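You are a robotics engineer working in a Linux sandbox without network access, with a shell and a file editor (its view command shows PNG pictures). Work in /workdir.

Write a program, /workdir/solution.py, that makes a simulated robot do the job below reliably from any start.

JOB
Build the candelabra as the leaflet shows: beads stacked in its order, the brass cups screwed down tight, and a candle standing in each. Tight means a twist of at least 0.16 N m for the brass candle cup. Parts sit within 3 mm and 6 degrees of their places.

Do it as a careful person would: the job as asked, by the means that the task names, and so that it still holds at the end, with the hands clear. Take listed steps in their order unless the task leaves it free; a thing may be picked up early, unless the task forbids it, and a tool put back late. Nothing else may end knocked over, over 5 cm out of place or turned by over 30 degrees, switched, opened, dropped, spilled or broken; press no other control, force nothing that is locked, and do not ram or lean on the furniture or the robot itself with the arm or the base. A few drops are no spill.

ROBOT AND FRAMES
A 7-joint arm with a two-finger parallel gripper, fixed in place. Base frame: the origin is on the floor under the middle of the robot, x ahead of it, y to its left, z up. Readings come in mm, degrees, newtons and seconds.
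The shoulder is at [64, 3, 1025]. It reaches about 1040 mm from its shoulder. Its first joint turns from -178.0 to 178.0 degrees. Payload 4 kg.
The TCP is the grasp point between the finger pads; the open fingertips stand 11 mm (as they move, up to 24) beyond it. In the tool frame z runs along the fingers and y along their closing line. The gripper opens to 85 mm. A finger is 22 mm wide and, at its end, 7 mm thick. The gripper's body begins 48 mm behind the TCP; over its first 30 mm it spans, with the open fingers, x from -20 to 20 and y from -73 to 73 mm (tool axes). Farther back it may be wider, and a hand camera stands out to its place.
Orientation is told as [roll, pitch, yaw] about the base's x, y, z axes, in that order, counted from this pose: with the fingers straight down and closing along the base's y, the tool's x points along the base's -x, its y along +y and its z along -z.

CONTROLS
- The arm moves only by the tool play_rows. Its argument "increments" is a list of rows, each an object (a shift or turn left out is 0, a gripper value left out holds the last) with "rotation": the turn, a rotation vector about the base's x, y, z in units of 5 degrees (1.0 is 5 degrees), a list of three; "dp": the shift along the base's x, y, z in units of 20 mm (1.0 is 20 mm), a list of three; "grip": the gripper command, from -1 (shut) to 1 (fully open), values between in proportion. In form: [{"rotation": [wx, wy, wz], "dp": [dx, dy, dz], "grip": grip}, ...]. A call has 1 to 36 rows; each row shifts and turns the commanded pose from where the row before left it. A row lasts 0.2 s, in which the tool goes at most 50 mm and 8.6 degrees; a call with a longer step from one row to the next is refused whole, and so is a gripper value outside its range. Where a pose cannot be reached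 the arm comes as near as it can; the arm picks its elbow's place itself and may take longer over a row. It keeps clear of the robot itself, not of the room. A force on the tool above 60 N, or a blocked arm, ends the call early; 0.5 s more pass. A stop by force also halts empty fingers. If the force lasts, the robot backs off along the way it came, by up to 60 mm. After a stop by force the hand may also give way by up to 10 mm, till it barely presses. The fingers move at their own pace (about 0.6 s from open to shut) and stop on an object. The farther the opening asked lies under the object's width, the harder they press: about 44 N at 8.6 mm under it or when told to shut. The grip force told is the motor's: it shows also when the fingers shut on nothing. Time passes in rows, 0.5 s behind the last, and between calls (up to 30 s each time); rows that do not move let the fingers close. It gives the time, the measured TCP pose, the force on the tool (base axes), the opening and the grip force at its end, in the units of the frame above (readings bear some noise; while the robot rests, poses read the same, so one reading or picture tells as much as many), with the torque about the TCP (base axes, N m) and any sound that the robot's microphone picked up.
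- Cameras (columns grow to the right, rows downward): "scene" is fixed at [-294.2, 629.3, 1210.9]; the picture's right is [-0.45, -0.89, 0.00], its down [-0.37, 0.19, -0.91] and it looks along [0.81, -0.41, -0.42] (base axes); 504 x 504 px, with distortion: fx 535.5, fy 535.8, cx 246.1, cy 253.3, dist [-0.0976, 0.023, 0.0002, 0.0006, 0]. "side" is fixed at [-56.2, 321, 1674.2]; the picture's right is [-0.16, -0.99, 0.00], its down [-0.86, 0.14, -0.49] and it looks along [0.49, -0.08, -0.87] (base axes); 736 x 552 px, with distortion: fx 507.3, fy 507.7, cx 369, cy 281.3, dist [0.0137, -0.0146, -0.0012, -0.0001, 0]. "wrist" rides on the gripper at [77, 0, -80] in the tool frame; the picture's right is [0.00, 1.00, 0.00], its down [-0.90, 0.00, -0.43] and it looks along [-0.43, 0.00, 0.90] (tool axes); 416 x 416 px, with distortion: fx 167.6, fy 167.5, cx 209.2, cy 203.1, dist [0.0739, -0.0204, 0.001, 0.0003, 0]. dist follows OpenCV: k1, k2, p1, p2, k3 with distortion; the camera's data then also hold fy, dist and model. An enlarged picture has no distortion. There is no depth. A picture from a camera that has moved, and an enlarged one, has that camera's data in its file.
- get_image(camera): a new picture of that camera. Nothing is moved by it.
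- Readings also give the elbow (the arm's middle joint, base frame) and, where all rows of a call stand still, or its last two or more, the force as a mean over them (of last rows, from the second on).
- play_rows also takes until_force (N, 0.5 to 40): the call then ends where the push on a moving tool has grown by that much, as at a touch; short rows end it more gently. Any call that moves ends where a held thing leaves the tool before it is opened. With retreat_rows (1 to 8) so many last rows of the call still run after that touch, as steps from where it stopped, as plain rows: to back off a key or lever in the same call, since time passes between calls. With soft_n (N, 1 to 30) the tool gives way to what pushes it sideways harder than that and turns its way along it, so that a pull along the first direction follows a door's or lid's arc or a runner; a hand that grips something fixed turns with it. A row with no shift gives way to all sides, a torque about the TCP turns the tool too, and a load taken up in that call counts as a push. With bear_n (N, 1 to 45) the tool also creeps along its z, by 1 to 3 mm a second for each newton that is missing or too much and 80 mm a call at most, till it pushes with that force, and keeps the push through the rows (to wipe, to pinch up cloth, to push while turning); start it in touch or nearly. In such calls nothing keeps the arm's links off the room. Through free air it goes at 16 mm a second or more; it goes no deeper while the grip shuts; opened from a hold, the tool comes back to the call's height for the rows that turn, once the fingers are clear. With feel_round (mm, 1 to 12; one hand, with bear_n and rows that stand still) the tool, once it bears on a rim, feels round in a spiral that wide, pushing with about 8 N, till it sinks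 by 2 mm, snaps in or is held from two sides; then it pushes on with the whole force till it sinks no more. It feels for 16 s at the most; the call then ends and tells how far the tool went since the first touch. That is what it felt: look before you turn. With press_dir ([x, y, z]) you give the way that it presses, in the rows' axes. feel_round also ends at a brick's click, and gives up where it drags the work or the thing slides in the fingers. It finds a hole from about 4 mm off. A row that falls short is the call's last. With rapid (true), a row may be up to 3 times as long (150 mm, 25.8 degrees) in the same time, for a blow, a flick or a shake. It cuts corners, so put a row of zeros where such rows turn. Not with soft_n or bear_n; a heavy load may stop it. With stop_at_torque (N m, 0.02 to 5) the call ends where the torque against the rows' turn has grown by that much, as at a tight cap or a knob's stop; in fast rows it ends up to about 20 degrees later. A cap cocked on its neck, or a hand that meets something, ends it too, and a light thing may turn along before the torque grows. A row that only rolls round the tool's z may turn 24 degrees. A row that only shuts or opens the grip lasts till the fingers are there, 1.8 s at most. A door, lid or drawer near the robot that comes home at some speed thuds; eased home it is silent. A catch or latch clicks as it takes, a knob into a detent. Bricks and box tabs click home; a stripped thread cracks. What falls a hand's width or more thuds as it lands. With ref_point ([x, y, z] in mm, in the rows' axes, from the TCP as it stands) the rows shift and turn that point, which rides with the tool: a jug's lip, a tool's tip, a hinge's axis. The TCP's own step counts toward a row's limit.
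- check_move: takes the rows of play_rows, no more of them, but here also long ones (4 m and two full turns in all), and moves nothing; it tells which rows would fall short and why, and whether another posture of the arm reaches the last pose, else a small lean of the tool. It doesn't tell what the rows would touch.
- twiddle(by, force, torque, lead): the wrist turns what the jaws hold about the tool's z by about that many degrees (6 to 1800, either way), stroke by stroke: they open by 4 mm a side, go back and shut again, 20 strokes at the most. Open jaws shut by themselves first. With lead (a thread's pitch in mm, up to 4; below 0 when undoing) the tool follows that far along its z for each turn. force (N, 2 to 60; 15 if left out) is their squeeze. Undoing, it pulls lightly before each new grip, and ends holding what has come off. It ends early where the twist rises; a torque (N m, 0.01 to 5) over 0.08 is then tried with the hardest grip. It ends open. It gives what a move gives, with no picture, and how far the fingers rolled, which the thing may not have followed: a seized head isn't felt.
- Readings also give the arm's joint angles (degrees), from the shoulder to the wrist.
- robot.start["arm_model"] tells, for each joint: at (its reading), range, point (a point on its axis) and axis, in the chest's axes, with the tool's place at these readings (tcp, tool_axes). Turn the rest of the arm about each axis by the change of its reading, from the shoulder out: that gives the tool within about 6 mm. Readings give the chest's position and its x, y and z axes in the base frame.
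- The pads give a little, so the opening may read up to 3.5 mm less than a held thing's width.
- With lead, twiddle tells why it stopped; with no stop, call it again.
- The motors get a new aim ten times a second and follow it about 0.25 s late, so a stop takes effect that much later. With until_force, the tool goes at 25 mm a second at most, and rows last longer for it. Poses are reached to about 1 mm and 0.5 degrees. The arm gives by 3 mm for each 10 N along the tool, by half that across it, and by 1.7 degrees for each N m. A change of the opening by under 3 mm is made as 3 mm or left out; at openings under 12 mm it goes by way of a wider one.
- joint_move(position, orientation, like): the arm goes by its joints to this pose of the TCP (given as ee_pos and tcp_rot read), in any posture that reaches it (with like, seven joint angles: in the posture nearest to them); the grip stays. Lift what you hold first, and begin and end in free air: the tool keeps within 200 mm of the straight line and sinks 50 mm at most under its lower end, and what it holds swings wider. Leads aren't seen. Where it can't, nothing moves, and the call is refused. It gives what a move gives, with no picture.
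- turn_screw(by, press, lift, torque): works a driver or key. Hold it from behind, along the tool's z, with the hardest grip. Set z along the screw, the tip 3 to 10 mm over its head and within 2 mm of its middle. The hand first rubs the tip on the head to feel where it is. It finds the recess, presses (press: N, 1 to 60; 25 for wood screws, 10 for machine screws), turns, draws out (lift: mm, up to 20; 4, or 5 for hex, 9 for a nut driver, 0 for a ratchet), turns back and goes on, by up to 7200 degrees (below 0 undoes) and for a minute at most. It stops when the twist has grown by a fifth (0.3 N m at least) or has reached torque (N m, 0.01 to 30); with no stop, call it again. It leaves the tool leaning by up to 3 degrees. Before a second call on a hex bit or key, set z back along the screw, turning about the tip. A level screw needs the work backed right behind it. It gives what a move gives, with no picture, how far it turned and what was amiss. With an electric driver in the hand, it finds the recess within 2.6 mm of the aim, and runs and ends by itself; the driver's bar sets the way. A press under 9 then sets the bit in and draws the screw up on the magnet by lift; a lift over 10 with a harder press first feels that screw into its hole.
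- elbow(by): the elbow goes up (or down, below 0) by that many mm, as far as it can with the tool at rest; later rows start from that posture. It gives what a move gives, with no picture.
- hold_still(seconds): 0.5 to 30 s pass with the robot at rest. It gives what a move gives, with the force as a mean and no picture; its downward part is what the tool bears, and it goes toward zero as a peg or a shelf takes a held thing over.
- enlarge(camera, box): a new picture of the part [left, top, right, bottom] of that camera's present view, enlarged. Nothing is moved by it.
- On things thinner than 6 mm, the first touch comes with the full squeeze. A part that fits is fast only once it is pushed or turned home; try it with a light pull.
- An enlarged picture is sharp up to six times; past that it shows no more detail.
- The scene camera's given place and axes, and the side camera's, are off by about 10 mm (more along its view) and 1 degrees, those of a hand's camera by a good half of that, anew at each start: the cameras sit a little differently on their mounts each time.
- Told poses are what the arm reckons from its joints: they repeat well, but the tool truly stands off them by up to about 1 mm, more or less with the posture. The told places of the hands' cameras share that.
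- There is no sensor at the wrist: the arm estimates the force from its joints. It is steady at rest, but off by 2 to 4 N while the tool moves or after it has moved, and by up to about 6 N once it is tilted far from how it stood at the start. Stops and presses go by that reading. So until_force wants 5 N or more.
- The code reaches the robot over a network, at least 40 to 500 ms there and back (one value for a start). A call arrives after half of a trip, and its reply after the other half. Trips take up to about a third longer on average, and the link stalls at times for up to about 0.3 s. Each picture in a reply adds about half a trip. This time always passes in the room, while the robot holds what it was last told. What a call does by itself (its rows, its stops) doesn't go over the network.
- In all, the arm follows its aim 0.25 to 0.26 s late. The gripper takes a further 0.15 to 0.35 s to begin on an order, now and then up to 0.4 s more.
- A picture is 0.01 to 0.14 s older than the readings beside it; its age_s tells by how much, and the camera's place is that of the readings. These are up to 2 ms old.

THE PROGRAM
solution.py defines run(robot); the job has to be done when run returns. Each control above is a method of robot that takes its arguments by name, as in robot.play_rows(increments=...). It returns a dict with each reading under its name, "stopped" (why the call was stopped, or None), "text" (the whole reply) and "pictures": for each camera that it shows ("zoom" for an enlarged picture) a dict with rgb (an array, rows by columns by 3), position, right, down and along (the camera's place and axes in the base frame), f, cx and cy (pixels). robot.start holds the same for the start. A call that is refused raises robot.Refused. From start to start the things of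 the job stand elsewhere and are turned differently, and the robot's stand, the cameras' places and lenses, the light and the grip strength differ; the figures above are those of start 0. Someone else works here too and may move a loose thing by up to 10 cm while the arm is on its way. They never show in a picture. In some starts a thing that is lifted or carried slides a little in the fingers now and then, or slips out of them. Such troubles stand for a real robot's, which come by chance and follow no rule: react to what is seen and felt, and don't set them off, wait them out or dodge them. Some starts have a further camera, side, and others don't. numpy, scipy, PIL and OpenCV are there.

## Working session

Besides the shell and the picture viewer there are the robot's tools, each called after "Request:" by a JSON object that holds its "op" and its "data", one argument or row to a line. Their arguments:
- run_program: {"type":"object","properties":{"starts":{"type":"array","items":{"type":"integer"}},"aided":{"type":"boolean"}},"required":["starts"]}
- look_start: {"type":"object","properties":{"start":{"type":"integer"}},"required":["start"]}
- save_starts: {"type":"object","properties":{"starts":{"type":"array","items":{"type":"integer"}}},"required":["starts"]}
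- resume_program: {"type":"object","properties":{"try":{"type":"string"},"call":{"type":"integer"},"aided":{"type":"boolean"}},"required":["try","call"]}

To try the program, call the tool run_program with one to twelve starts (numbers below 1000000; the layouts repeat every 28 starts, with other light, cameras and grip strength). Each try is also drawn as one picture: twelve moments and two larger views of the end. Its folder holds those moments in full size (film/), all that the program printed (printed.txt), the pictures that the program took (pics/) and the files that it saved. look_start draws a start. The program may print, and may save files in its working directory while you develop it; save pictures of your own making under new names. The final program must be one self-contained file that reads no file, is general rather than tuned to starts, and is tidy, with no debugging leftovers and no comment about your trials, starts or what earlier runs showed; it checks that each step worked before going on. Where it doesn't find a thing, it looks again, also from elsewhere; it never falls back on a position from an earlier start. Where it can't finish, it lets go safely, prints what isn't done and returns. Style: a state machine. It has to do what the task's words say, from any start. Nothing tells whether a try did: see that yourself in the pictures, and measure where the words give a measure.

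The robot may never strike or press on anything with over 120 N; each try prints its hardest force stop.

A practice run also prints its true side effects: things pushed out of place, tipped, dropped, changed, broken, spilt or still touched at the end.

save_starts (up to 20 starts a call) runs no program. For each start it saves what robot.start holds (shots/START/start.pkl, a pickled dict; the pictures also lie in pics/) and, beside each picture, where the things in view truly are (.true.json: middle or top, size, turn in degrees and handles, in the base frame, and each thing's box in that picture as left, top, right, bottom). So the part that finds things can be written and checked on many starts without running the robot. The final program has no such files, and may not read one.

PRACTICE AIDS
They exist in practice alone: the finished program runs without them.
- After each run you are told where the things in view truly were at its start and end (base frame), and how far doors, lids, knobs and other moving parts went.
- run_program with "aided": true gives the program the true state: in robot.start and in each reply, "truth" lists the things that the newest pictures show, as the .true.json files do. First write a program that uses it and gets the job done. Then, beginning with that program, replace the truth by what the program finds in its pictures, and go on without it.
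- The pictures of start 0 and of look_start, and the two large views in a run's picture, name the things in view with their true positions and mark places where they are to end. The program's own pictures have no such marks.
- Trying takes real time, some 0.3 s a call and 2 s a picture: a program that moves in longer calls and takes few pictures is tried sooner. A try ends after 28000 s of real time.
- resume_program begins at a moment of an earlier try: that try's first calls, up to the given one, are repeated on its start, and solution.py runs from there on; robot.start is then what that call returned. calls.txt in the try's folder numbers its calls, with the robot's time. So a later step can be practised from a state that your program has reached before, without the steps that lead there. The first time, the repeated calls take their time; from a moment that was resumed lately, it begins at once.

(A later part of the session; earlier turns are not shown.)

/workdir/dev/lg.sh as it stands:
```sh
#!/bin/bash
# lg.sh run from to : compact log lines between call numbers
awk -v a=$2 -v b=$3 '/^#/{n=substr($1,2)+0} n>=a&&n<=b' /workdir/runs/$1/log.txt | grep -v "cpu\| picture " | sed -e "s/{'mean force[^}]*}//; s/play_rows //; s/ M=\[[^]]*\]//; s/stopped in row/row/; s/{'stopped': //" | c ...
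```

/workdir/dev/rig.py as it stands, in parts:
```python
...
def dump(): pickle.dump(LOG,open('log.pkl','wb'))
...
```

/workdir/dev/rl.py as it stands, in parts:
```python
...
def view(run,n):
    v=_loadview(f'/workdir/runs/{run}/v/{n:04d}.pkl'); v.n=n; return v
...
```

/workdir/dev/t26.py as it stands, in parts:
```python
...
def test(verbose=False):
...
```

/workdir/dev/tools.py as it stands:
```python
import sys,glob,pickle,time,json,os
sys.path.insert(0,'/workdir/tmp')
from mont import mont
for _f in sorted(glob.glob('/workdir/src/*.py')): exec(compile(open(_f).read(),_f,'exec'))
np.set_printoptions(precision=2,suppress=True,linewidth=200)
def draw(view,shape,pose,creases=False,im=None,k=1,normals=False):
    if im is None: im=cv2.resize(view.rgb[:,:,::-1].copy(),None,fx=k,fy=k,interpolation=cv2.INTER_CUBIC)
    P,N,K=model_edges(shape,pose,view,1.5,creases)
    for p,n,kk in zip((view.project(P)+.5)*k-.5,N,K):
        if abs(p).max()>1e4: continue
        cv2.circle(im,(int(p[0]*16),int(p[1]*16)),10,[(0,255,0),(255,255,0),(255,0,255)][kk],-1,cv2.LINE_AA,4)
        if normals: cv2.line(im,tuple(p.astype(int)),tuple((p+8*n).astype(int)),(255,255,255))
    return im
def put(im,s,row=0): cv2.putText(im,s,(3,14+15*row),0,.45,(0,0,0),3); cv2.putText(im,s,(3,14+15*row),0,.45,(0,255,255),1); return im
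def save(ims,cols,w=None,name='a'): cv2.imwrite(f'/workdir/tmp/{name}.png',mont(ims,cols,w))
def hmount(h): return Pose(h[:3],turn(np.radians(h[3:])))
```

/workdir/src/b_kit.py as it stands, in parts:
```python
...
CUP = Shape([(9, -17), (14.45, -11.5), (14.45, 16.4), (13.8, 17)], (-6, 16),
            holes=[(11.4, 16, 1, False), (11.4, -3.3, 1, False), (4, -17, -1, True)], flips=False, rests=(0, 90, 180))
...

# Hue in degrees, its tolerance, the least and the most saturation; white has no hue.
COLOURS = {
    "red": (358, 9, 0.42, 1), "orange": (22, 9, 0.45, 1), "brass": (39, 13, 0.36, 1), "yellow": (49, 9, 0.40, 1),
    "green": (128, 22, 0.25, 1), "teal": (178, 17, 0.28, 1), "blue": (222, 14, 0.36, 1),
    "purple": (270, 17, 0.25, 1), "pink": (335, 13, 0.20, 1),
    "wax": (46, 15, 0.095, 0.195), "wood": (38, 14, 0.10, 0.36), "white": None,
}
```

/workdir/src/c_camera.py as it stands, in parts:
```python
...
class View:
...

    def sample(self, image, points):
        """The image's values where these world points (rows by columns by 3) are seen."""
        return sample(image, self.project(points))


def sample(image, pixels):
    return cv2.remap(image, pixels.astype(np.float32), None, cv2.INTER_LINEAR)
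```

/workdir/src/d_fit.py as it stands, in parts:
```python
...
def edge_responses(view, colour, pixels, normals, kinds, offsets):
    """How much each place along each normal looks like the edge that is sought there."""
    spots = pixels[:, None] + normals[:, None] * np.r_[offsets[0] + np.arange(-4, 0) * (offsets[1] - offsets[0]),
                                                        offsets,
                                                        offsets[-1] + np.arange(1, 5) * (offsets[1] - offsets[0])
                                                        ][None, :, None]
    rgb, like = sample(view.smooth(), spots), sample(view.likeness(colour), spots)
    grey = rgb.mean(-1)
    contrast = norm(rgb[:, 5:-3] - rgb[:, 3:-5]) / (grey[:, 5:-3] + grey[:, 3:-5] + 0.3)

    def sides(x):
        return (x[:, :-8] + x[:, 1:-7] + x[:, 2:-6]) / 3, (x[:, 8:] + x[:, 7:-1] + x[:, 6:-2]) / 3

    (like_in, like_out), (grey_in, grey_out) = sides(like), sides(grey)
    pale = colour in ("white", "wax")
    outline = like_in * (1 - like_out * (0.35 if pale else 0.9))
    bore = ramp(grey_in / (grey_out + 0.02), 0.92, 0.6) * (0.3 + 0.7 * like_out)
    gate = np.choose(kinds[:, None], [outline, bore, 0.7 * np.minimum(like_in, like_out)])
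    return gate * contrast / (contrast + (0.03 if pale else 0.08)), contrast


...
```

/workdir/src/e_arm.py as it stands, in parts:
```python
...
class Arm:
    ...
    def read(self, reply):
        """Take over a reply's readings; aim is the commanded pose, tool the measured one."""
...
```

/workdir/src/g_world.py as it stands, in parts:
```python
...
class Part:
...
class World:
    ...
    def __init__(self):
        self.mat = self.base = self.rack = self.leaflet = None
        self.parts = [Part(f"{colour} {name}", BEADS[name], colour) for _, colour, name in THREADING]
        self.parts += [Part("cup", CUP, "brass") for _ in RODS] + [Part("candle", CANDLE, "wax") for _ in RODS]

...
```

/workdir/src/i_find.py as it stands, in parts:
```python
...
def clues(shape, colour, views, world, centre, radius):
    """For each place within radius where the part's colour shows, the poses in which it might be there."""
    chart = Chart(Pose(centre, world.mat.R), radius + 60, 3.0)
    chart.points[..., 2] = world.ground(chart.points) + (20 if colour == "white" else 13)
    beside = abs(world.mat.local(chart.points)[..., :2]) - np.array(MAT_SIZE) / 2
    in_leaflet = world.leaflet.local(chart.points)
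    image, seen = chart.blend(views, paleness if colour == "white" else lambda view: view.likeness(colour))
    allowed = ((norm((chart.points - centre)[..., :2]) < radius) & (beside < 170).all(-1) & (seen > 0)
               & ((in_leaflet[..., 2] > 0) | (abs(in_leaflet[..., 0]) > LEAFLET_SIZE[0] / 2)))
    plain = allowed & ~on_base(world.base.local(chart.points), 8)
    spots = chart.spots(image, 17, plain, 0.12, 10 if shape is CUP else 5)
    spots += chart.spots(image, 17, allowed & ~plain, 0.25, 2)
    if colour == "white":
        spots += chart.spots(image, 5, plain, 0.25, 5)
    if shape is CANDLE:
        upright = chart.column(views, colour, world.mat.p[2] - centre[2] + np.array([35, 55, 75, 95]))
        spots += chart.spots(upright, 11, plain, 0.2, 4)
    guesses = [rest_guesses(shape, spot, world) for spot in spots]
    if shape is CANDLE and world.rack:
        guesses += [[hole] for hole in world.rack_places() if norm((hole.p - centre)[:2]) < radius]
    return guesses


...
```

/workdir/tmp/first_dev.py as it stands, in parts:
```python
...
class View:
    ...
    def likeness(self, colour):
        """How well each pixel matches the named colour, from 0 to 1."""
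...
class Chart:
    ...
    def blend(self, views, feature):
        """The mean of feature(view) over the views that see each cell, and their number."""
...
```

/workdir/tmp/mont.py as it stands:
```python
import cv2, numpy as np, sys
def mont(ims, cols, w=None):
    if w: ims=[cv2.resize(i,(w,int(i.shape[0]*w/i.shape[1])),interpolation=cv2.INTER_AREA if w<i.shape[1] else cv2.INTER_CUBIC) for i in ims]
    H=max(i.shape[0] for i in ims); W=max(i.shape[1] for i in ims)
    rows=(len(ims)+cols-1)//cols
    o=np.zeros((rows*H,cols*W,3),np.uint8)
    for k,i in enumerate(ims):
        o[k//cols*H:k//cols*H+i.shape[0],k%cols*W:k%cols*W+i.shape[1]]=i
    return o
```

```bash
cd /workdir; sed -n 291,540p src/k_*.py; cat dev/t26.py; cat dev/rl.py
```

```text
            raise Trouble("it isn't seen in the fingers")
        self.hold = fit.pose.inverse() @ view.tool

    def find_base_again(self):
        """See where the base stands now; returns how it has moved."""
        world, pattern, before = self.world, self.pattern, self.world.base
        self.views = [self.arm.picture(before.p, 165)]
        base = pattern.locate(self.views, pattern.base, 10.0, 0.5)
        note('base', base and base.offset_from(pattern.base) / [1, 1, 1, DEG, DEG, DEG])
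        if not base or norm(base.offset_from(pattern.base) * [1, 1, 1, 150, 150, 150]) > 4:
            for _ in range(2):
                self.look_at(before.p, 340, 280)
            base = pattern.locate(self.views, pattern.base, 130.0, 20.0)
            if not base:
                raise Trouble("the base isn't seen")
            pattern.base = base
        world.base = base
        for step in self.steps:
            if step.done:
                step.part.pose = step.seat(base)
        return base @ before.inverse()

    def enter(self, depth, least):
        """Lower the part into its way in by up to depth; after misses, aim a little to one side after another."""
        arm, entry = self.arm, self.site.entry
        if self.misses > 1:
            self.placing.seat = self.placing.seat.shifted(heading(2.4 * self.misses) * np.sqrt(self.misses))
        arm.settle(self.over_seat(entry + 4))
        arm.touch(arm.aim.shifted(-self.site.up * (4 + depth)), 6.0, step=1.2)
        note('entered', entry - self.height())
        if not self.gripped():
            raise Trouble("it has slipped out")
        if entry - self.height() < least:
            self.misses += 1
            raise Trouble(f"it stopped {entry - self.height():.1f} mm into its way in")

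    def thread(self):
        """Slide the bead down its rod as far as the hand can follow."""
        self.enter(7.0, 5.5)
        self.arm.touch(self.over_seat(self.placing.drop + 0.3), 8.0, step=5.0)
        if self.site.entry - self.height() < min(10, self.site.entry - 3):
            raise Trouble("it jams on the rod")
        return self.let_go

    def stand(self):
        """Slide the candle into its cup, down to the bottom."""
        self.enter(8.0, 6.5)
        self.arm.touch(self.over_seat(-3.0), 7.0, step=1.5)
        note('stood', self.height())
        if self.height() > 3.5:
            raise Trouble("it doesn't go down into the cup")
        return self.let_go

    def mount(self):
        """Set the cup on the end of its rod, turn it, and pull lightly to see that its thread has caught."""
        arm, up, first = self.arm, self.site.up, min(self.placing.stroke, 120 * DEG)
        self.enter(6.0, -0.5)
        self.placing.seat = self.placing.seat.shifted(up * (self.height() - self.site.entry + FIRST_THREAD - 0.5))
        self.turned = 0.0
        for _ in range(3):
            if not self.twist(first - self.rolled, 4 * DEG):
                break
        arm.touch(arm.aim.shifted(up * 4.0), 6.0, step=0.6)
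        note('caught', self.height() - self.site.entry + FIRST_THREAD)
        if self.height() > self.site.entry or not self.gripped():
            self.misses += 1
            raise Trouble("its thread doesn't catch")
        arm.move(self.round_cup(self.rolled))
        arm.jaws(CUP.width + RELEASE)
        self.holding, self.part.pose = False, self.placing.seat
        return self.screw

    def screw(self):
        """Screw the cup down, briskly while its thread is sure to run free, till it is measured to be tight."""
        free_run = (self.site.entry - FIRST_THREAD) / LEAD
        while self.turned < 2 * free_run:
            self.turn_back()
            self.arm.jaws(0.0)
            if not self.gripped():
                self.turned = self.part.pose = None
                raise Trouble("it isn't on the rod")
            brisk = self.turned < free_run - DEG
            angle = min(max(free_run - self.turned, 45 * DEG), self.placing.stroke - TRIAL)
            stopped = self.twist(angle, (8 if brisk else 3) * DEG)
            note('twist', angle / DEG, self.rolled / DEG, self.turned / DEG)
            if brisk and not stopped:
                self.arm.jaws(CUP.width + RELEASE)
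            elif self.try_twist() >= TIGHT:
                self.back_off()
                return self.check
        self.turned = None
        raise Trouble("it doesn't get tight")

    def round_cup(self, angle, lead=0.0):
        """The tool pose at the cup's height, turned clockwise by angle from the start of a stroke."""
        sunk = LEAD * (self.turned or 0.0) + lead * (angle - self.rolled)
        height = max(self.site.entry - FIRST_THREAD - sunk, 0.0)
        return self.over_seat(height).spun(self.placing.seat, -angle)

    def twist(self, angle, step):
        """Turn the gripped cup on by angle; tells whether a rising twist ended that early."""
        arm, start = self.arm, self.rolled
        stop = arm.play([self.round_cup(a, LEAD) for a in spaced(start, start + angle, step)[1:]],
                        stop_at_torque=STIFF)
        if stop:
            rolled = -turn_vector(arm.tool.R @ self.round_cup(start).R.T) @ self.site.up
            angle = max(wrap(rolled - angle / 2) + angle / 2, DEG)
        self.turned, self.rolled = self.turned + angle, start + angle
        if stop and "torque" not in stop:
            raise Trouble(stop)
        return stop is not None

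    def try_twist(self):
        """The twist that the cup stands: the mean over a few nudges, against what is read with open jaws."""
        arm, readings = self.arm, []
        for angle in np.linspace(self.rolled, self.rolled + TRIAL, 6)[1:]:
            arm.move(self.round_cup(angle))
            readings.append(arm.moment)
        self.turned, self.rolled = self.turned + TRIAL, self.rolled + TRIAL
        arm.jaws(CUP.width + RELEASE)
        note('trial', (np.array(readings) - arm.moment) @ self.site.up)
        return (np.mean(readings, 0) - arm.moment) @ self.site.up

    def turn_back(self):
        """Go back to the start of the stroke."""
        rolled, self.rolled = self.rolled, 0.0
        if rolled:
            self.arm.follow([self.round_cup(back) for back in spaced(rolled, 0, 8 * DEG)[1:]])

    def regrip(self):
        """Bring the open hand back round a cup that is on its rod."""
        way_out = self.over_seat(standoff(CUP))
        self.travel(way_out, CUP.width + RELEASE)
        self.way_out, self.turned = way_out, self.turned or 0.0
        if self.arm.touch(self.round_cup(0.0), 9.0):
            self.turned = self.part.pose = None
            raise Trouble("the hand met something on the way in")
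        return self.screw

    def set_down(self):
        """Lower the part onto its spare site."""
        self.arm.move(self.over_seat(6.0))
        self.arm.touch(self.over_seat(-2.5), 6.0, step=1.5)
        return self.let_go

    def put_down(self):
        """Lower the part, as it is held, onto the freest bit of the mat."""
        arm, shape = self.arm, self.part.shape
        spot = next(spare_sites(arm, Room(self.world), shape)).poses[0].p
        tool = Pose(spot + 110 * UP, tool_rotation(azimuth(spot - arm.shoulder) + np.pi / 2))
        self.travel(tool)
        self.way_out, self.site = tool, Site([], UP)
        arm.touch(tool.shifted(-130 * UP), 6.0, step=2.5)
        self.placing = Placing(0.0, arm.tool @ self.hold.inverse(), 0.0, 0.0)
        return self.let_go

    def let_go(self):
        """Open the jaws and back off."""
        self.arm.jaws(self.part.shape.width + RELEASE)
        self.holding, self.part.pose = False, self.placing.seat
        self.back_off()
        if self.site.entry:
            return self.check
        self.tries += 1
        return self.recover

    def check(self):
        """See that the part is at its place; if it sits on its rod in some other way, take it again."""
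        part, shape, site = self.part, self.part.shape, self.step.site(self.world.base)
        seat = site.poses[0]
        self.views = [self.arm.picture(seat.p, 2 * shape.size)]
        while True:
            pose = fit_seated(shape, part.colour, seat, self.views)
            if pose and in_place(shape, pose, seat):
                part.pose, part.placed = seat, True
                print(f"done: {self.step}")
                return self.choose
            if len(self.views) > 3:
                break
            self.look_at(seat.p, 170 + 2 * shape.size, 2 * shape.size + site.entry / 2, part)
        part.pose = fit_seated(shape, part.colour, seat, self.views, spaced(0, site.entry, 6))
        self.last_place = seat.p
        if not part.pose or self.tries >= TRIES_PER_STEP:
            raise Trouble("it isn't at its place")
        self.tries += 2
        return self.regrip if shape is CUP else self.pick

    # ---- states: mending and ending

    def recover(self):
        """Back off, and go on from where the part now is."""
        arm, spent = self.arm, self.tries >= TRIES_PER_STEP
        if self.pattern is None or self.step is None or self.tries > TRIES_PER_STEP + 2:
            return self.survey if self.pattern is None and not spent else self.leave
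        if self.holding and self.gripped():
            self.back_off()
            self.turned = None
            return self.put_down if spent else self.carry
        over_seat = self.holding and norm(self.step.seat(self.world.base).local(arm.tool.p)[:2]) < 30
        if self.holding:
            self.holding, self.last_place = False, np.r_[arm.tool.p[:2], self.world.mat.p[2]]
        if self.way_out or over_seat:
            arm.jaws(max(arm.opening, self.part.shape.width + RELEASE))
            self.back_off()
        if spent:
            return self.leave
        return self.regrip if self.turned is not None else self.check if over_seat else self.look

    def inspect(self):
        """See that the candles still stand in their cups, and take up again what doesn't."""
        base, self.views = self.world.base, []
        self.inspections += 1
        middle = base.apply(UP * self.steps[-2].height)
        while len(self.views) < 4:
            self.look_at(middle, 260, 170)
            amiss = [step for step in self.steps[-len(RODS):]
                     if not fit_seated(CANDLE, step.part.colour, step.seat(base), self.views)]
            if not amiss:
                return self.leave
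        for step in amiss:
            step.part.pose, step.part.placed = None, False
        return self.choose if self.inspections < 3 else self.leave

    def leave(self):
        """Let go of whatever is still held, just where it is, and lift the hand clear."""
        arm = self.arm
        if self.holding:
            self.way_out, self.holding = arm.aim, False
            arm.touch(arm.aim.shifted(UP * (self.world.mat.p[2] - arm.aim.p[2])), 6.0, step=2.5)
            arm.jaws(self.part.shape.width + RELEASE)
        self.back_off()
        if self.world.mat:
            above = Pose([*arm.tool.p[:2], max(arm.tool.p[2], self.world.mat.p[2] + 350)], arm.tool.R)
            self.travel(arm.within_reach(above) or arm.aim)


def run(robot):
    Job(robot).run()
"""cup fits in all recorded 'look cup' / 'search cup' view pairs, and confirm views"""
from rl import *
from rl import _U
import tools
NOTE=[]
tools.note=lambda *a:NOTE.append(a)
def test(verbose=False):
    res=[]
    for run in [f'021_start{s}' for s in (0,1,3,5,6,10,14,18,19,24)]+['027_start19']:
        lines=open(f'../runs/{run}/log.txt').read().split('\n'); blocks=[]
        for l in lines:
            if l.startswith('--- '): blocks.append([l.split()[1],l.split()[2],int(l.split('call ')[1].split(',')[0]),[]])
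            elif ' picture ' in l and blocks: blocks[-1][3].append(int(l.split()[0][1:]))
        for st,name,n0,pics in blocks:
            if st=='look' and name=='cup' and len(pics)==2:
                job=snap(run,n0,'look'); vs=[view(run,n) for n in pics]
                for p in job.world.parts:
                    if p.name=='cup': p.colour=COL; p.shape=CUP
                NOTE.clear(); take_stock(vs,job.world,vs[0].subject,115)
                cups=[a for a in NOTE if a[1]=='cup']
                near=[a for a in cups if norm(a[4]-vs[0].subject)<25]
                res.append((run,n0,near[0][2:] if near else None,len(cups)))
                if verbose: print(run,n0,[(round(a[2],2),round(a[3]),a[4],a[5]) for a in cups])
    return res
if __name__=='__main__':
    COL=sys.argv[1]
    if len(sys.argv)>2: COLOURS[COL]=eval(sys.argv[2])
    r=test(True); ok=[x[2] for x in r if x[2]]
    print(len(r),len(ok),'support',np.percentile([x[0] for x in ok],[0,10,50]),'score',np.percentile([x[1] for x in ok],[0,10,50]))
"""load things from a dev run"""
from tools import *
exec(open('/workdir/dev/hook.py').read().split('def _hook')[0])
def views(run,tag=''):
    for f in sorted(glob.glob(f'/workdir/runs/{run}/v/*.pkl')):
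        v=_U(open(f,'rb')).load()
        if v.tag.startswith(tag): v.rgb=cv2.imdecode(v.rgb,1); v.n=int(f[-8:-4]); yield v
def view(run,n):
    v=_loadview(f'/workdir/runs/{run}/v/{n:04d}.pkl'); v.n=n; return v
def snap(run,n,name=''):
    f=sorted(glob.glob(f'/workdir/runs/{run}/s/{n:04d}_{name}*.pkl'))[0]
    return _U(open(f,'rb')).load()[0]
def things(v):
    t=v.truth
    if isinstance(t,dict): t=t.get('things',t)
    return t or []
_l0=_loadview
def _loadview(path):
    if not os.path.exists(path):
        import re; k=re.search(r'runs/([^/]+)/v/(\d+)',path)
        path=f'/workdir/runs/{k[1]}/v/{k[2]}.pkl' if k else CUR[0]+path[-11:]
    return _l0(path)
CUR=['']
```

```bash
cd /workdir; cat dev/tools.py | head -60; ls runs | tail -30; df -h /workdir | tail -1
```

```text
import sys,glob,pickle,time,json,os
sys.path.insert(0,'/workdir/tmp')
from mont import mont
for _f in sorted(glob.glob('/workdir/src/*.py')): exec(compile(open(_f).read(),_f,'exec'))
np.set_printoptions(precision=2,suppress=True,linewidth=200)
def draw(view,shape,pose,creases=False,im=None,k=1,normals=False):
    if im is None: im=cv2.resize(view.rgb[:,:,::-1].copy(),None,fx=k,fy=k,interpolation=cv2.INTER_CUBIC)
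    P,N,K=model_edges(shape,pose,view,1.5,creases)
    for p,n,kk in zip((view.project(P)+.5)*k-.5,N,K):
        if abs(p).max()>1e4: continue
        cv2.circle(im,(int(p[0]*16),int(p[1]*16)),10,[(0,255,0),(255,255,0),(255,0,255)][kk],-1,cv2.LINE_AA,4)
        if normals: cv2.line(im,tuple(p.astype(int)),tuple((p+8*n).astype(int)),(255,255,255))
    return im
def put(im,s,row=0): cv2.putText(im,s,(3,14+15*row),0,.45,(0,0,0),3); cv2.putText(im,s,(3,14+15*row),0,.45,(0,255,255),1); return im
def save(ims,cols,w=None,name='a'): cv2.imwrite(f'/workdir/tmp/{name}.png',mont(ims,cols,w))
def hmount(h): return Pose(h[:3],turn(np.radians(h[3:])))
019_start1
019_start10
019_start11
019_start2
019_start3
019_start4
019_start5
019_start6
019_start7
019_start8
019_start9
020_start7
021_start0
021_start1
021_start10
021_start14
021_start15
021_start18
021_start19
021_start23
021_start24
021_start3
021_start5
021_start6
022_start0
023_start0
024_start0
025_start19
026_start19
027_start19
/dev/vda        252G  5.2G   76G   7% /
```

```bash
cd /workdir; python - <<'E'
import re
p='src/d_fit.py'; s=open(p).read()
s=s.replace('''    pale = colour in ("white", "wax")
    outline = like_in * (1 - like_out * (0.35 if pale else 0.9))''','''    pale = colour in ("white", "wax")
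    outline = like_in * (1 - like_out * (0.35 if pale else GOLD_OUT if colour == "gold" else 0.9))''')
open(p,'w').write(s)
p='src/i_find.py'; s=open(p).read()
s=s.replace('''lambda view: view.likeness(colour))
    allowed''','''lambda view: view.likeness(CLUE if colour == "gold" else colour))
    allowed''')
open(p,'w').write(s)
p='src/b_kit.py'; s=open(p).read()
s=s.replace('''"wax": (46''','''"gold": (46, 18, 0.2, 1), "wax": (46''')
s+='GOLD_OUT, CLUE = 0.9, "gold"\n'
open(p,'w').write(s)
E
cd dev; cat > t27.py <<'E'
from t26 import *
import t26, rl, tools
t26.COL='gold'
G=edge_responses.__globals__
G['GOLD_OUT']=float(sys.argv[1]); G['CLUE']=sys.argv[2]
if len(sys.argv)>3: COLOURS['gold']=eval(sys.argv[3])
r=t26.test(False); ok=[x[2] for x in r if x[2]]
print(sys.argv[1:],len(r),len(ok),'support',np.percentile([x[0] for x in ok],[0,10,50]),'score',np.percentile([x[1] for x in ok],[0,10,50]),'ncups',sum(x[3] for x in r))
pickle.dump(r,open('/workdir/tmp/t27_'+'_'.join(sys.argv[1:3])+'.pkl','wb'))
E
(time python t27.py 0.6 brass; python t27.py 0.35 brass) 2>&1 | grep -v '^$' & (python t27.py 0.6 gold; python t27.py 0.9 brass) ; wait
```

```text
['0.6', 'gold'] 63 63 support [0.54 0.72 0.85] score [17.53 30.54 42.53] ncups 67
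['0.6', 'brass'] 63 63 support [0.61 0.76 0.85] score [19.52 32.05 42.53] ncups 65
real	0m34.364s
user	0m33.768s
sys	0m0.197s
['0.35', 'brass'] 63 63 support [0.52 0.77 0.85] score [23.21 31.91 43.57] ncups 65
['0.9', 'brass'] 63 63 support [0.45 0.76 0.85] score [11.4  31.5  42.79] ncups 65
```

```bash
cd /workdir; python - <<'E'
p='src/d_fit.py'; s=open(p).read()
s=s.replace('''(0.35 if pale else GOLD_OUT if colour == "gold" else 0.9))''','''(0.35 if pale else 0.6 if colour == "gold" else 0.9))''')
open(p,'w').write(s)
p='src/i_find.py'; s=open(p).read()
s=s.replace('''    image, seen = chart.blend(views, paleness if colour == "white" else lambda view: view.likeness(CLUE if colour == "gold" else colour))
''','''    tint = "brass" if shape is CUP else colour
    image, seen = chart.blend(views, paleness if colour == "white" else lambda view: view.likeness(tint))
''')
open(p,'w').write(s)
p='src/b_kit.py'; s=open(p).read()
s=s.replace('GOLD_OUT, CLUE = 0.9, "gold"\n','')
s=s.replace('''# Hue in degrees, its tolerance, the least and the most saturation; white has no hue.
''','''# Hue in degrees, its tolerance, the least and the most saturation; white has no hue.
# Gold is brass together with its highlights and shadows.
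''')
open(p,'w').write(s)
p='src/g_world.py'; s=open(p).read()
s=s.replace('Part("cup", CUP, "brass")','Part("cup", CUP, "gold")')
open(p,'w').write(s)
p='src/c_camera.py'; s=open(p).read()
a=s.index('    def sample(self, image, points):'); b=s.index('def sample(image, pixels)')
s=s[:a].rstrip()+'\n\n\n'+s[b:]
open(p,'w').write(s)
E
grep -n '"gold"' src/*.py; cat dev/t23.py; cat runs/021_start23/printed.txt | tail -20; cat runs/021_start15/printed.txt | tail -22
```

```text
src/b_kit.py:89:    "gold": (46, 18, 0.2, 1), "wax": (46, 15, 0.095, 0.195), "wood": (38, 14, 0.10, 0.36), "white": None,
src/d_fit.py:77:    outline = like_in * (1 - like_out * (0.35 if pale else 0.6 if colour == "gold" else 0.9))
src/g_world.py:32:        self.parts += [Part("cup", CUP, "gold") for _ in RODS] + [Part("candle", CANDLE, "wax") for _ in RODS]
from rl import *
from rl import _U
import tools
NOTE=[]
tools.note=lambda *a:NOTE.append(a)
rows=[]
only=sys.argv[1:] 
for s in (0,1,3,5,6,10,14,15,18,19,23,24):
    run=f'021_start{s}'
    lines=open(f'../runs/{run}/log.txt').read().split('\n')
    prev=None; first=False
    for i,l in enumerate(lines):
        if l.startswith('--- '):
            st=l.split()[1]
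            if st=='carry': first=prev=='pick'; n0=int(l.split('call ')[1].split(',')[0])
            prev=st
        if ' picture carry ' in l and lines[i+1].startswith('  . held') and first:
            first=False
            n=int(l.split()[0][1:]); name=l.split(' picture carry ')[1].strip()
            if only and not any(o in name for o in only): continue
            v=view(run,n); job=snap(run,n0,'carry'); exp=v.tool@job.hold.inverse()
            T=[t for t in things(v) if t['name'].startswith(name)]
            d=None
            if T: d=np.array(min(T,key=lambda t:norm(np.array(t['centre'])-exp.p))['centre'])-exp.p
            f=fit_held(job.part.shape,job.part.colour,exp,v); a=NOTE[-1]
            sc=np.array(a[1::3],float); ch=['firm','slid','free'][np.argmax(sc*[1,.85,.6])]
            e=f.pose.p-exp.p if f else None
            rows.append((s,n,name,ch,d,e,[v.tool.R@x[:3] for x in a[3::3]],sc))
            if ch!='firm' or f is None or name=='cup' and only: print(s,n,name,ch,sc.round(),'sup',np.round(a[2::3],2),'fit',e,'sw',[round(x[4],1) for x in a[3::3]],'true',d)
pickle.dump(rows,open('/workdir/tmp/held.pkl','wb'))
done: teal cone on the short rod
done: purple hexagon on the tall rod
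done: red cone on the medium rod
done: yellow ball on the short rod
done: pink ball on the tall rod
[149] pick, yellow cube on the medium rod: the hand can't get at it
[153] pick, yellow cube on the medium rod: the hand can't get at it
[157] pick, yellow cube on the medium rod: the hand can't get at it
[161] pick, yellow cube on the medium rod: the hand can't get at it
[165] pick, yellow cube on the medium rod: the hand can't get at it
[169] pick, yellow cube on the medium rod: the hand can't get at it
[173] pick, yellow cube on the medium rod: the hand can't get at it
[177] pick, yellow cube on the medium rod: the hand can't get at it
[181] pick, yellow cube on the medium rod: the hand can't get at it
[185] pick, yellow cube on the medium rod: the hand can't get at it
[189] pick, yellow cube on the medium rod: the hand can't get at it
[193] pick, yellow cube on the medium rod: the hand can't get at it
Not done: yellow cube on the medium rod, red disc on the short rod, green cube on the tall rod, blue disc on the medium rod, orange disc on the tall rod, white hexagon on the medium rod, blue ball on the tall rod, cup on the short rod, cup on the medium rod, cup on the tall rod, candle on the short rod, candle on the medium rod, candle on the tall rod
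t 484.2 calls 194 cpu 243
[51] carry, teal cone on the short rod: stopped in row 4: the held thing left the tool; the commanded pose is now the measured one
[59] pick, teal cone on the short rod: the hand can't get at it
[63] pick, teal cone on the short rod: the hand can't get at it
[67] pick, teal cone on the short rod: the hand can't get at it
[71] pick, teal cone on the short rod: the hand can't get at it
[75] pick, teal cone on the short rod: the hand can't get at it
[79] pick, teal cone on the short rod: the hand can't get at it
[83] pick, teal cone on the short rod: the hand can't get at it
[87] pick, teal cone on the short rod: the hand can't get at it
[91] pick, teal cone on the short rod: the hand can't get at it
[95] pick, teal cone on the short rod: the hand can't get at it
[99] pick, teal cone on the short rod: the hand can't get at it
Not done: teal cone on the short rod, purple hexagon on the tall rod, red cone on the medium rod, yellow ball on the short rod, pink ball on the tall rod, yellow cube on the medium rod, red disc on the short rod, green cube on the tall rod, blue disc on the medium rod, orange disc on the tall rod, white hexagon on the medium rod, blue ball on the tall rod, cup on the short rod, cup on the medium rod, cup on the tall rod, candle on the short rod, candle on the medium rod, candle on the tall rod
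t 242.9 calls 100 cpu 131
```

```bash
cd /workdir/dev; sed -i "s/ch=\['firm','slid','free'\]\[np.argmax(sc\*\[1,.85,.6\])\]/ch=['firm','slid','shift','swiv'][np.argmax(sc*[1,.85,.72,.55])]/; s/f=fit_held(job.part.shape,job.part.colour,exp,v)/f=fit_held(job.part.shape,'gold' if name=='cup' else job.part.colour,exp,v)/" t23.py; python t23.py cup; cd ..; dev/lg.sh 021_start23 140 150 260;  dev/lg.sh 021_start15 40 60 260
```

```text
#140 1 t=258.6 p=[500.5, 366.0, 937.4] r=[0.7, 0.0, -144.4] F=[1.0, 0.2, -0.5] w=34.4 g=38.1 q=[29, 43, -22, 67, 16, 74, -15]  
#141 10 t=261.2 p=[500.7, 365.4, 927.0] r=[0.7, 0.0, -144.3] F=[-0.2, -0.1, 0.2] w=34.4 g=38.0 q=[29, 43, -22, 68, 16, 72, -15]  {'until_force': 6.0}
  . entered 7.28
#142 12 t=264.1 p=[500.7, 365.3, 866.8] r=[0.7, 0.0, -143.8] F=[1.0, 1.5, 0.1] w=34.4 g=37.8 q=[29, 47, -21, 73, 18, 64, -16]  {'until_force': 8.0}
--- let_go pink ball on the tall rod (call 142, t 264.1)
#143 1 t=265.3 p=[500.6, 365.3, 866.8] r=[0.7, 0.0, -143.8] F=[0.6, 1.1, 0.3] w=46.0 g=0.0 q=[29, 47, -21, 73, 18, 64, -16]  
#144 4 t=267.4 p=[501.5, 365.1, 953.5] r=[0.7, 0.0, -143.8] F=[-0.6, 2.2, 0.0] w=46.0 g=0.1 q=[29, 42, -22, 65, 16, 76, -14]  
--- check pink ball on the tall rod (call 144, t 267.4)
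  . seated 0.91 [ 0.08  0.02  0.34 -0.08  0.09  0.  ]
--- choose pink ball on the tall rod (call 145, t 267.4)
--- look yellow cube on the medium rod (call 145, t 267.4)
#146 10 t=270.5 p=[316.9, 129.0, 882.1] r=[-0.2, 0.0, -153.1] F=[0.7, 0.5, 0.2] w=84.8 g=0.0 q=[8, 14, -22, 128, 8, 39, -8]  
#148 6 t=273.4 p=[298.5, 24.8, 909.9] r=[-29.0, 26.1, -160.2] F=[2.7, 0.2, -0.6] w=84.8 g=0.1 q=[-79, 19, -45, 139, -35, 44, 90]  
  . stock yellow cube 0.92 46.0 [323.12 132.47 755.03] [0.69 0.73 0.01]
--- pick yellow cube on the medium rod (call 149, t 273.4)
!!! the hand can't get at it
--- recover yellow cube on the medium rod (call 149, t 273.4)
--- look yellow cube on the medium rod (call 149, t 273.4)
#150 4 t=291.0 p=[336.1, 89.0, 875.3] r=[-19.9, 0.0, -153.4] F=[0.9, -1.4, -2.1] w=84.8 g=0.0 q=[-19, 21, -22, 124, -14, 45, 35]  
  . stock orange disc 0.93 98.58 [485.03 366.09 757.14] [0.   0.03 1.  ]
  . stock white hexagon 0.91 97.0 [186.25 417.48 748.94] [-0.16 -0.15  0.98]
  . stock yellow cube 0.99 95.88 [597.69 256.36 762.16] [-0.01  0.01  1.  ]
  . stock green cube 0.91 86.93 [793.31 312.91 761.43] [0.   0.02 1.  ]
  . stock red cone 0.92 86.24 [530.41  74.85 757.25] [-0.2  -0.19  0.96]
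  . stock pink ball 0.99 85.45 [383.28 308.16 762.82] [-0.04  0.    1.  ]
  . stock yellow ball 1.0 83.13 [899.63  12.14 762.1 ] [ 0.04 -0.03  1.  ]
  . stock blue disc 0.85 82.07 [809.94 147.26 757.19] [-0.06  0.02  1.  ]
  . stock teal cone 0.92 80.92 [981.24  61.23 756.65] [ 0.21 -0.19  0.96]
  . stock red disc 0.89 76.84 [412.33 409.33 757.84] [-0.03  0.01  1.  ]
  . stock blue ball 0.94 73.79 [322.73 280.96 753.41] [-0.19 -0.13  0.97]
  . stock purple hexagon 0.83 69.79 [490.68 172.29 758.79] [-0.02  0.04  1.  ]
  . stock candle 0.96 52.64 [656.37  91.52 805.57] [-0. -0.  1.]
  . stock candle 0.94 46.12 [617.47 130.5  805.6 ] [-0. -0.  1.]
  . stock cup 0.74 39.9 [508.82 550.86 765.24] [-0.03 -0.01  1.  ]
  . stock cup 0.76 29.42 [504.75 292.76 765.7 ] [-0.01  0.    1.  ]
  . stock candle 0.91 27.88 [578.37 169.55 805.35] [ 0.   -0.01  1.  ]
  . stock cup 0.56 12.61 [254.59 511.44 755.33] [-0.01  0.17  0.99]
  . base [653.01 321.58 780.77] [-0.  0.  1.] -45.05 mount [-2.96  2.07 -6.93 -0.06 -0.03  0.16]
--- choose None (call 40, t 49.9)
--- look teal cone on the short rod (call 40, t 49.9)
#41 19 t=84.3 p=[898.7, 50.5, 853.6] r=[28.7, 25.9, -124.6] F=[0.8, 0.5, -0.2] w=85.1 g=0.1 q=[1, 61, -6, 55, 8, 27, 40]  
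#43 5 t=86.2 p=[908.9, -20.3, 824.1] r=[0.1, 55.0, -130.9] F=[1.0, -0.4, 0.2] w=85.1 g=0.0 q=[-25, 85, -48, 26, -6, 54, 80]  
  . stock teal cone 0.95 79.69 [981.28  60.78 756.87] [ 0.19 -0.19  0.96]
  . stock yellow ball 0.99 78.95 [899.51  11.77 762.7 ] [ 0.01 -0.    1.  ]
--- pick teal cone on the short rod (call 44, t 86.2)
  . grasp 7.27 50.0 [ 0.   -9.45 12.17] 75.0
#45 12 t=93.0 p=[941.6, 50.7, 809.5] r=[-14.3, 38.1, 169.2] F=[1.5, -0.8, 0.7] w=60.4 g=0.2 q=[-1, 70, -5, 42, -7, 28, 0]  
  . confirm 1.0 [981.18  60.83 756.93] [-0.1   0.05  0.06  0.05 -0.23 -0.  ]
#47 1 t=93.9 p=[941.6, 50.8, 809.6] r=[-14.2, 38.1, 169.2] F=[1.3, -0.9, 0.7] w=60.4 g=0.0 q=[-1, 70, -5, 43, -7, 28, 0]  
#48 13 t=97.0 p=[973.0, 58.2, 769.7] r=[-14.2, 38.1, 169.3] F=[-0.5, -0.6, 0.9] w=60.1 g=0.0 q=[1, 81, -4, 25, -7, 35, -1]  {'until_force': 9.0}
#49 1 t=98.7 p=[973.6, 58.0, 771.1] r=[-14.2, 38.3, 169.3] F=[0.0, -0.3, 2.0] w=42.9 g=36.8 q=[1, 81, -4, 26, -7, 34, -1]  
#50 3 t=99.9 p=[973.0, 57.9, 804.7] r=[-14.2, 38.1, 169.3] F=[1.1, 1.6, -0.4] w=42.9 g=36.7 q=[1, 78, -4, 25, -6, 37, -2]  
--- carry teal cone on the short rod (call 50, t 99.9)
#51 22 t=101.5 p=[973.3, 57.5, 926.8] r=[-14.6, 39.6, 169.0] F=[1.1, 1.2, 1.1] w=0.0 g=28.4 q=[1, 71, -3, 21, -6, 48, -4] 'row 4: the held thing left the tool; the commanded pose is '} 
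!!! row 4: the held thing left the tool; the commanded pose is now the measured one
--- recover teal cone on the short rod (call 51, t 101.5)
--- look teal cone on the short rod (call 51, t 101.5)
--- search teal cone on the short rod (call 51, t 101.5)
#52 4 t=103.5 p=[849.3, 49.2, 959.1] r=[-0.1, 37.8, -176.3] F=[2.1, 0.5, 0.5] w=85.1 g=0.1 q=[3, 47, 0, 64, 0, 32, 1]  
#54 5 t=105.4 p=[867.4, -96.9, 906.7] r=[-45.2, 35.5, 168.4] F=[-0.3, -1.8, -0.5] w=85.1 g=0.1 q=[-33, 74, -38, 34, -19, 60, 38]  
  . stock yellow ball 1.0 85.84 [899.97  12.07 762.38] [ 0.01 -0.    1.  ]
  . stock teal cone 0.59 34.37 [1006.72    4.19  754.93] [ 0.29 -0.75 -0.59]
  . stock blue disc 0.52 9.92 [810.73 141.97 764.44] [ 0.37 -0.2   0.91]
--- look teal cone on the short rod (call 55, t 105.4)
#56 6 t=112.6 p=[922.4, 2.9, 851.5] r=[-0.2, 38.0, -179.8] F=[1.0, 1.9, 0.9] w=85.1 g=0.0 q=[0, 64, 0, 47, -2, 31, 1]  
#58 12 t=115.9 p=[928.4, 10.0, 856.5] r=[-38.1, -0.1, 90.3] F=[-0.2, 1.8, 0.8] w=85.1 g=0.2 q=[7, 65, 19, 45, -27, 34, -77]  
  . stock teal cone 0.95 73.17 [998.61 -30.45 756.17] [ 0.59  0.54 -0.6 ]
  . stock yellow ball 1.0 58.9 [899.37  12.1  763.65] [-0.04  0.01  1.  ]
--- pick teal cone on the short rod (call 59, t 115.9)
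!!! the hand can't get at it
--- recover teal cone on the short rod (call 59, t 115.9)
--- look teal cone on the short rod (call 59, t 115.9)
#60 6 t=126.3 p=[916.7, -23.5, 855.8] r=[-29.2, 25.8, 126.3] F=[0.6, 0.2, -1.4] w=85.1 g=0.1 q=[2, 63, 10, 50, -15, 30, -37]  Traceback (most recent call last):
  File "/workdir/dev/t23.py", line 29, in <module>
    if ch!='firm' or f is None or name=='cup' and only: print(s,n,name,ch,sc.round(),'sup',np.round(a[2::3],2),'fit',e,'sw',[round(x[4],1) for x in a[3::3]],'true',d)
                                                                                                                                   ~^^^
IndexError: index 4 is out of bounds for axis 0 with size 4
```

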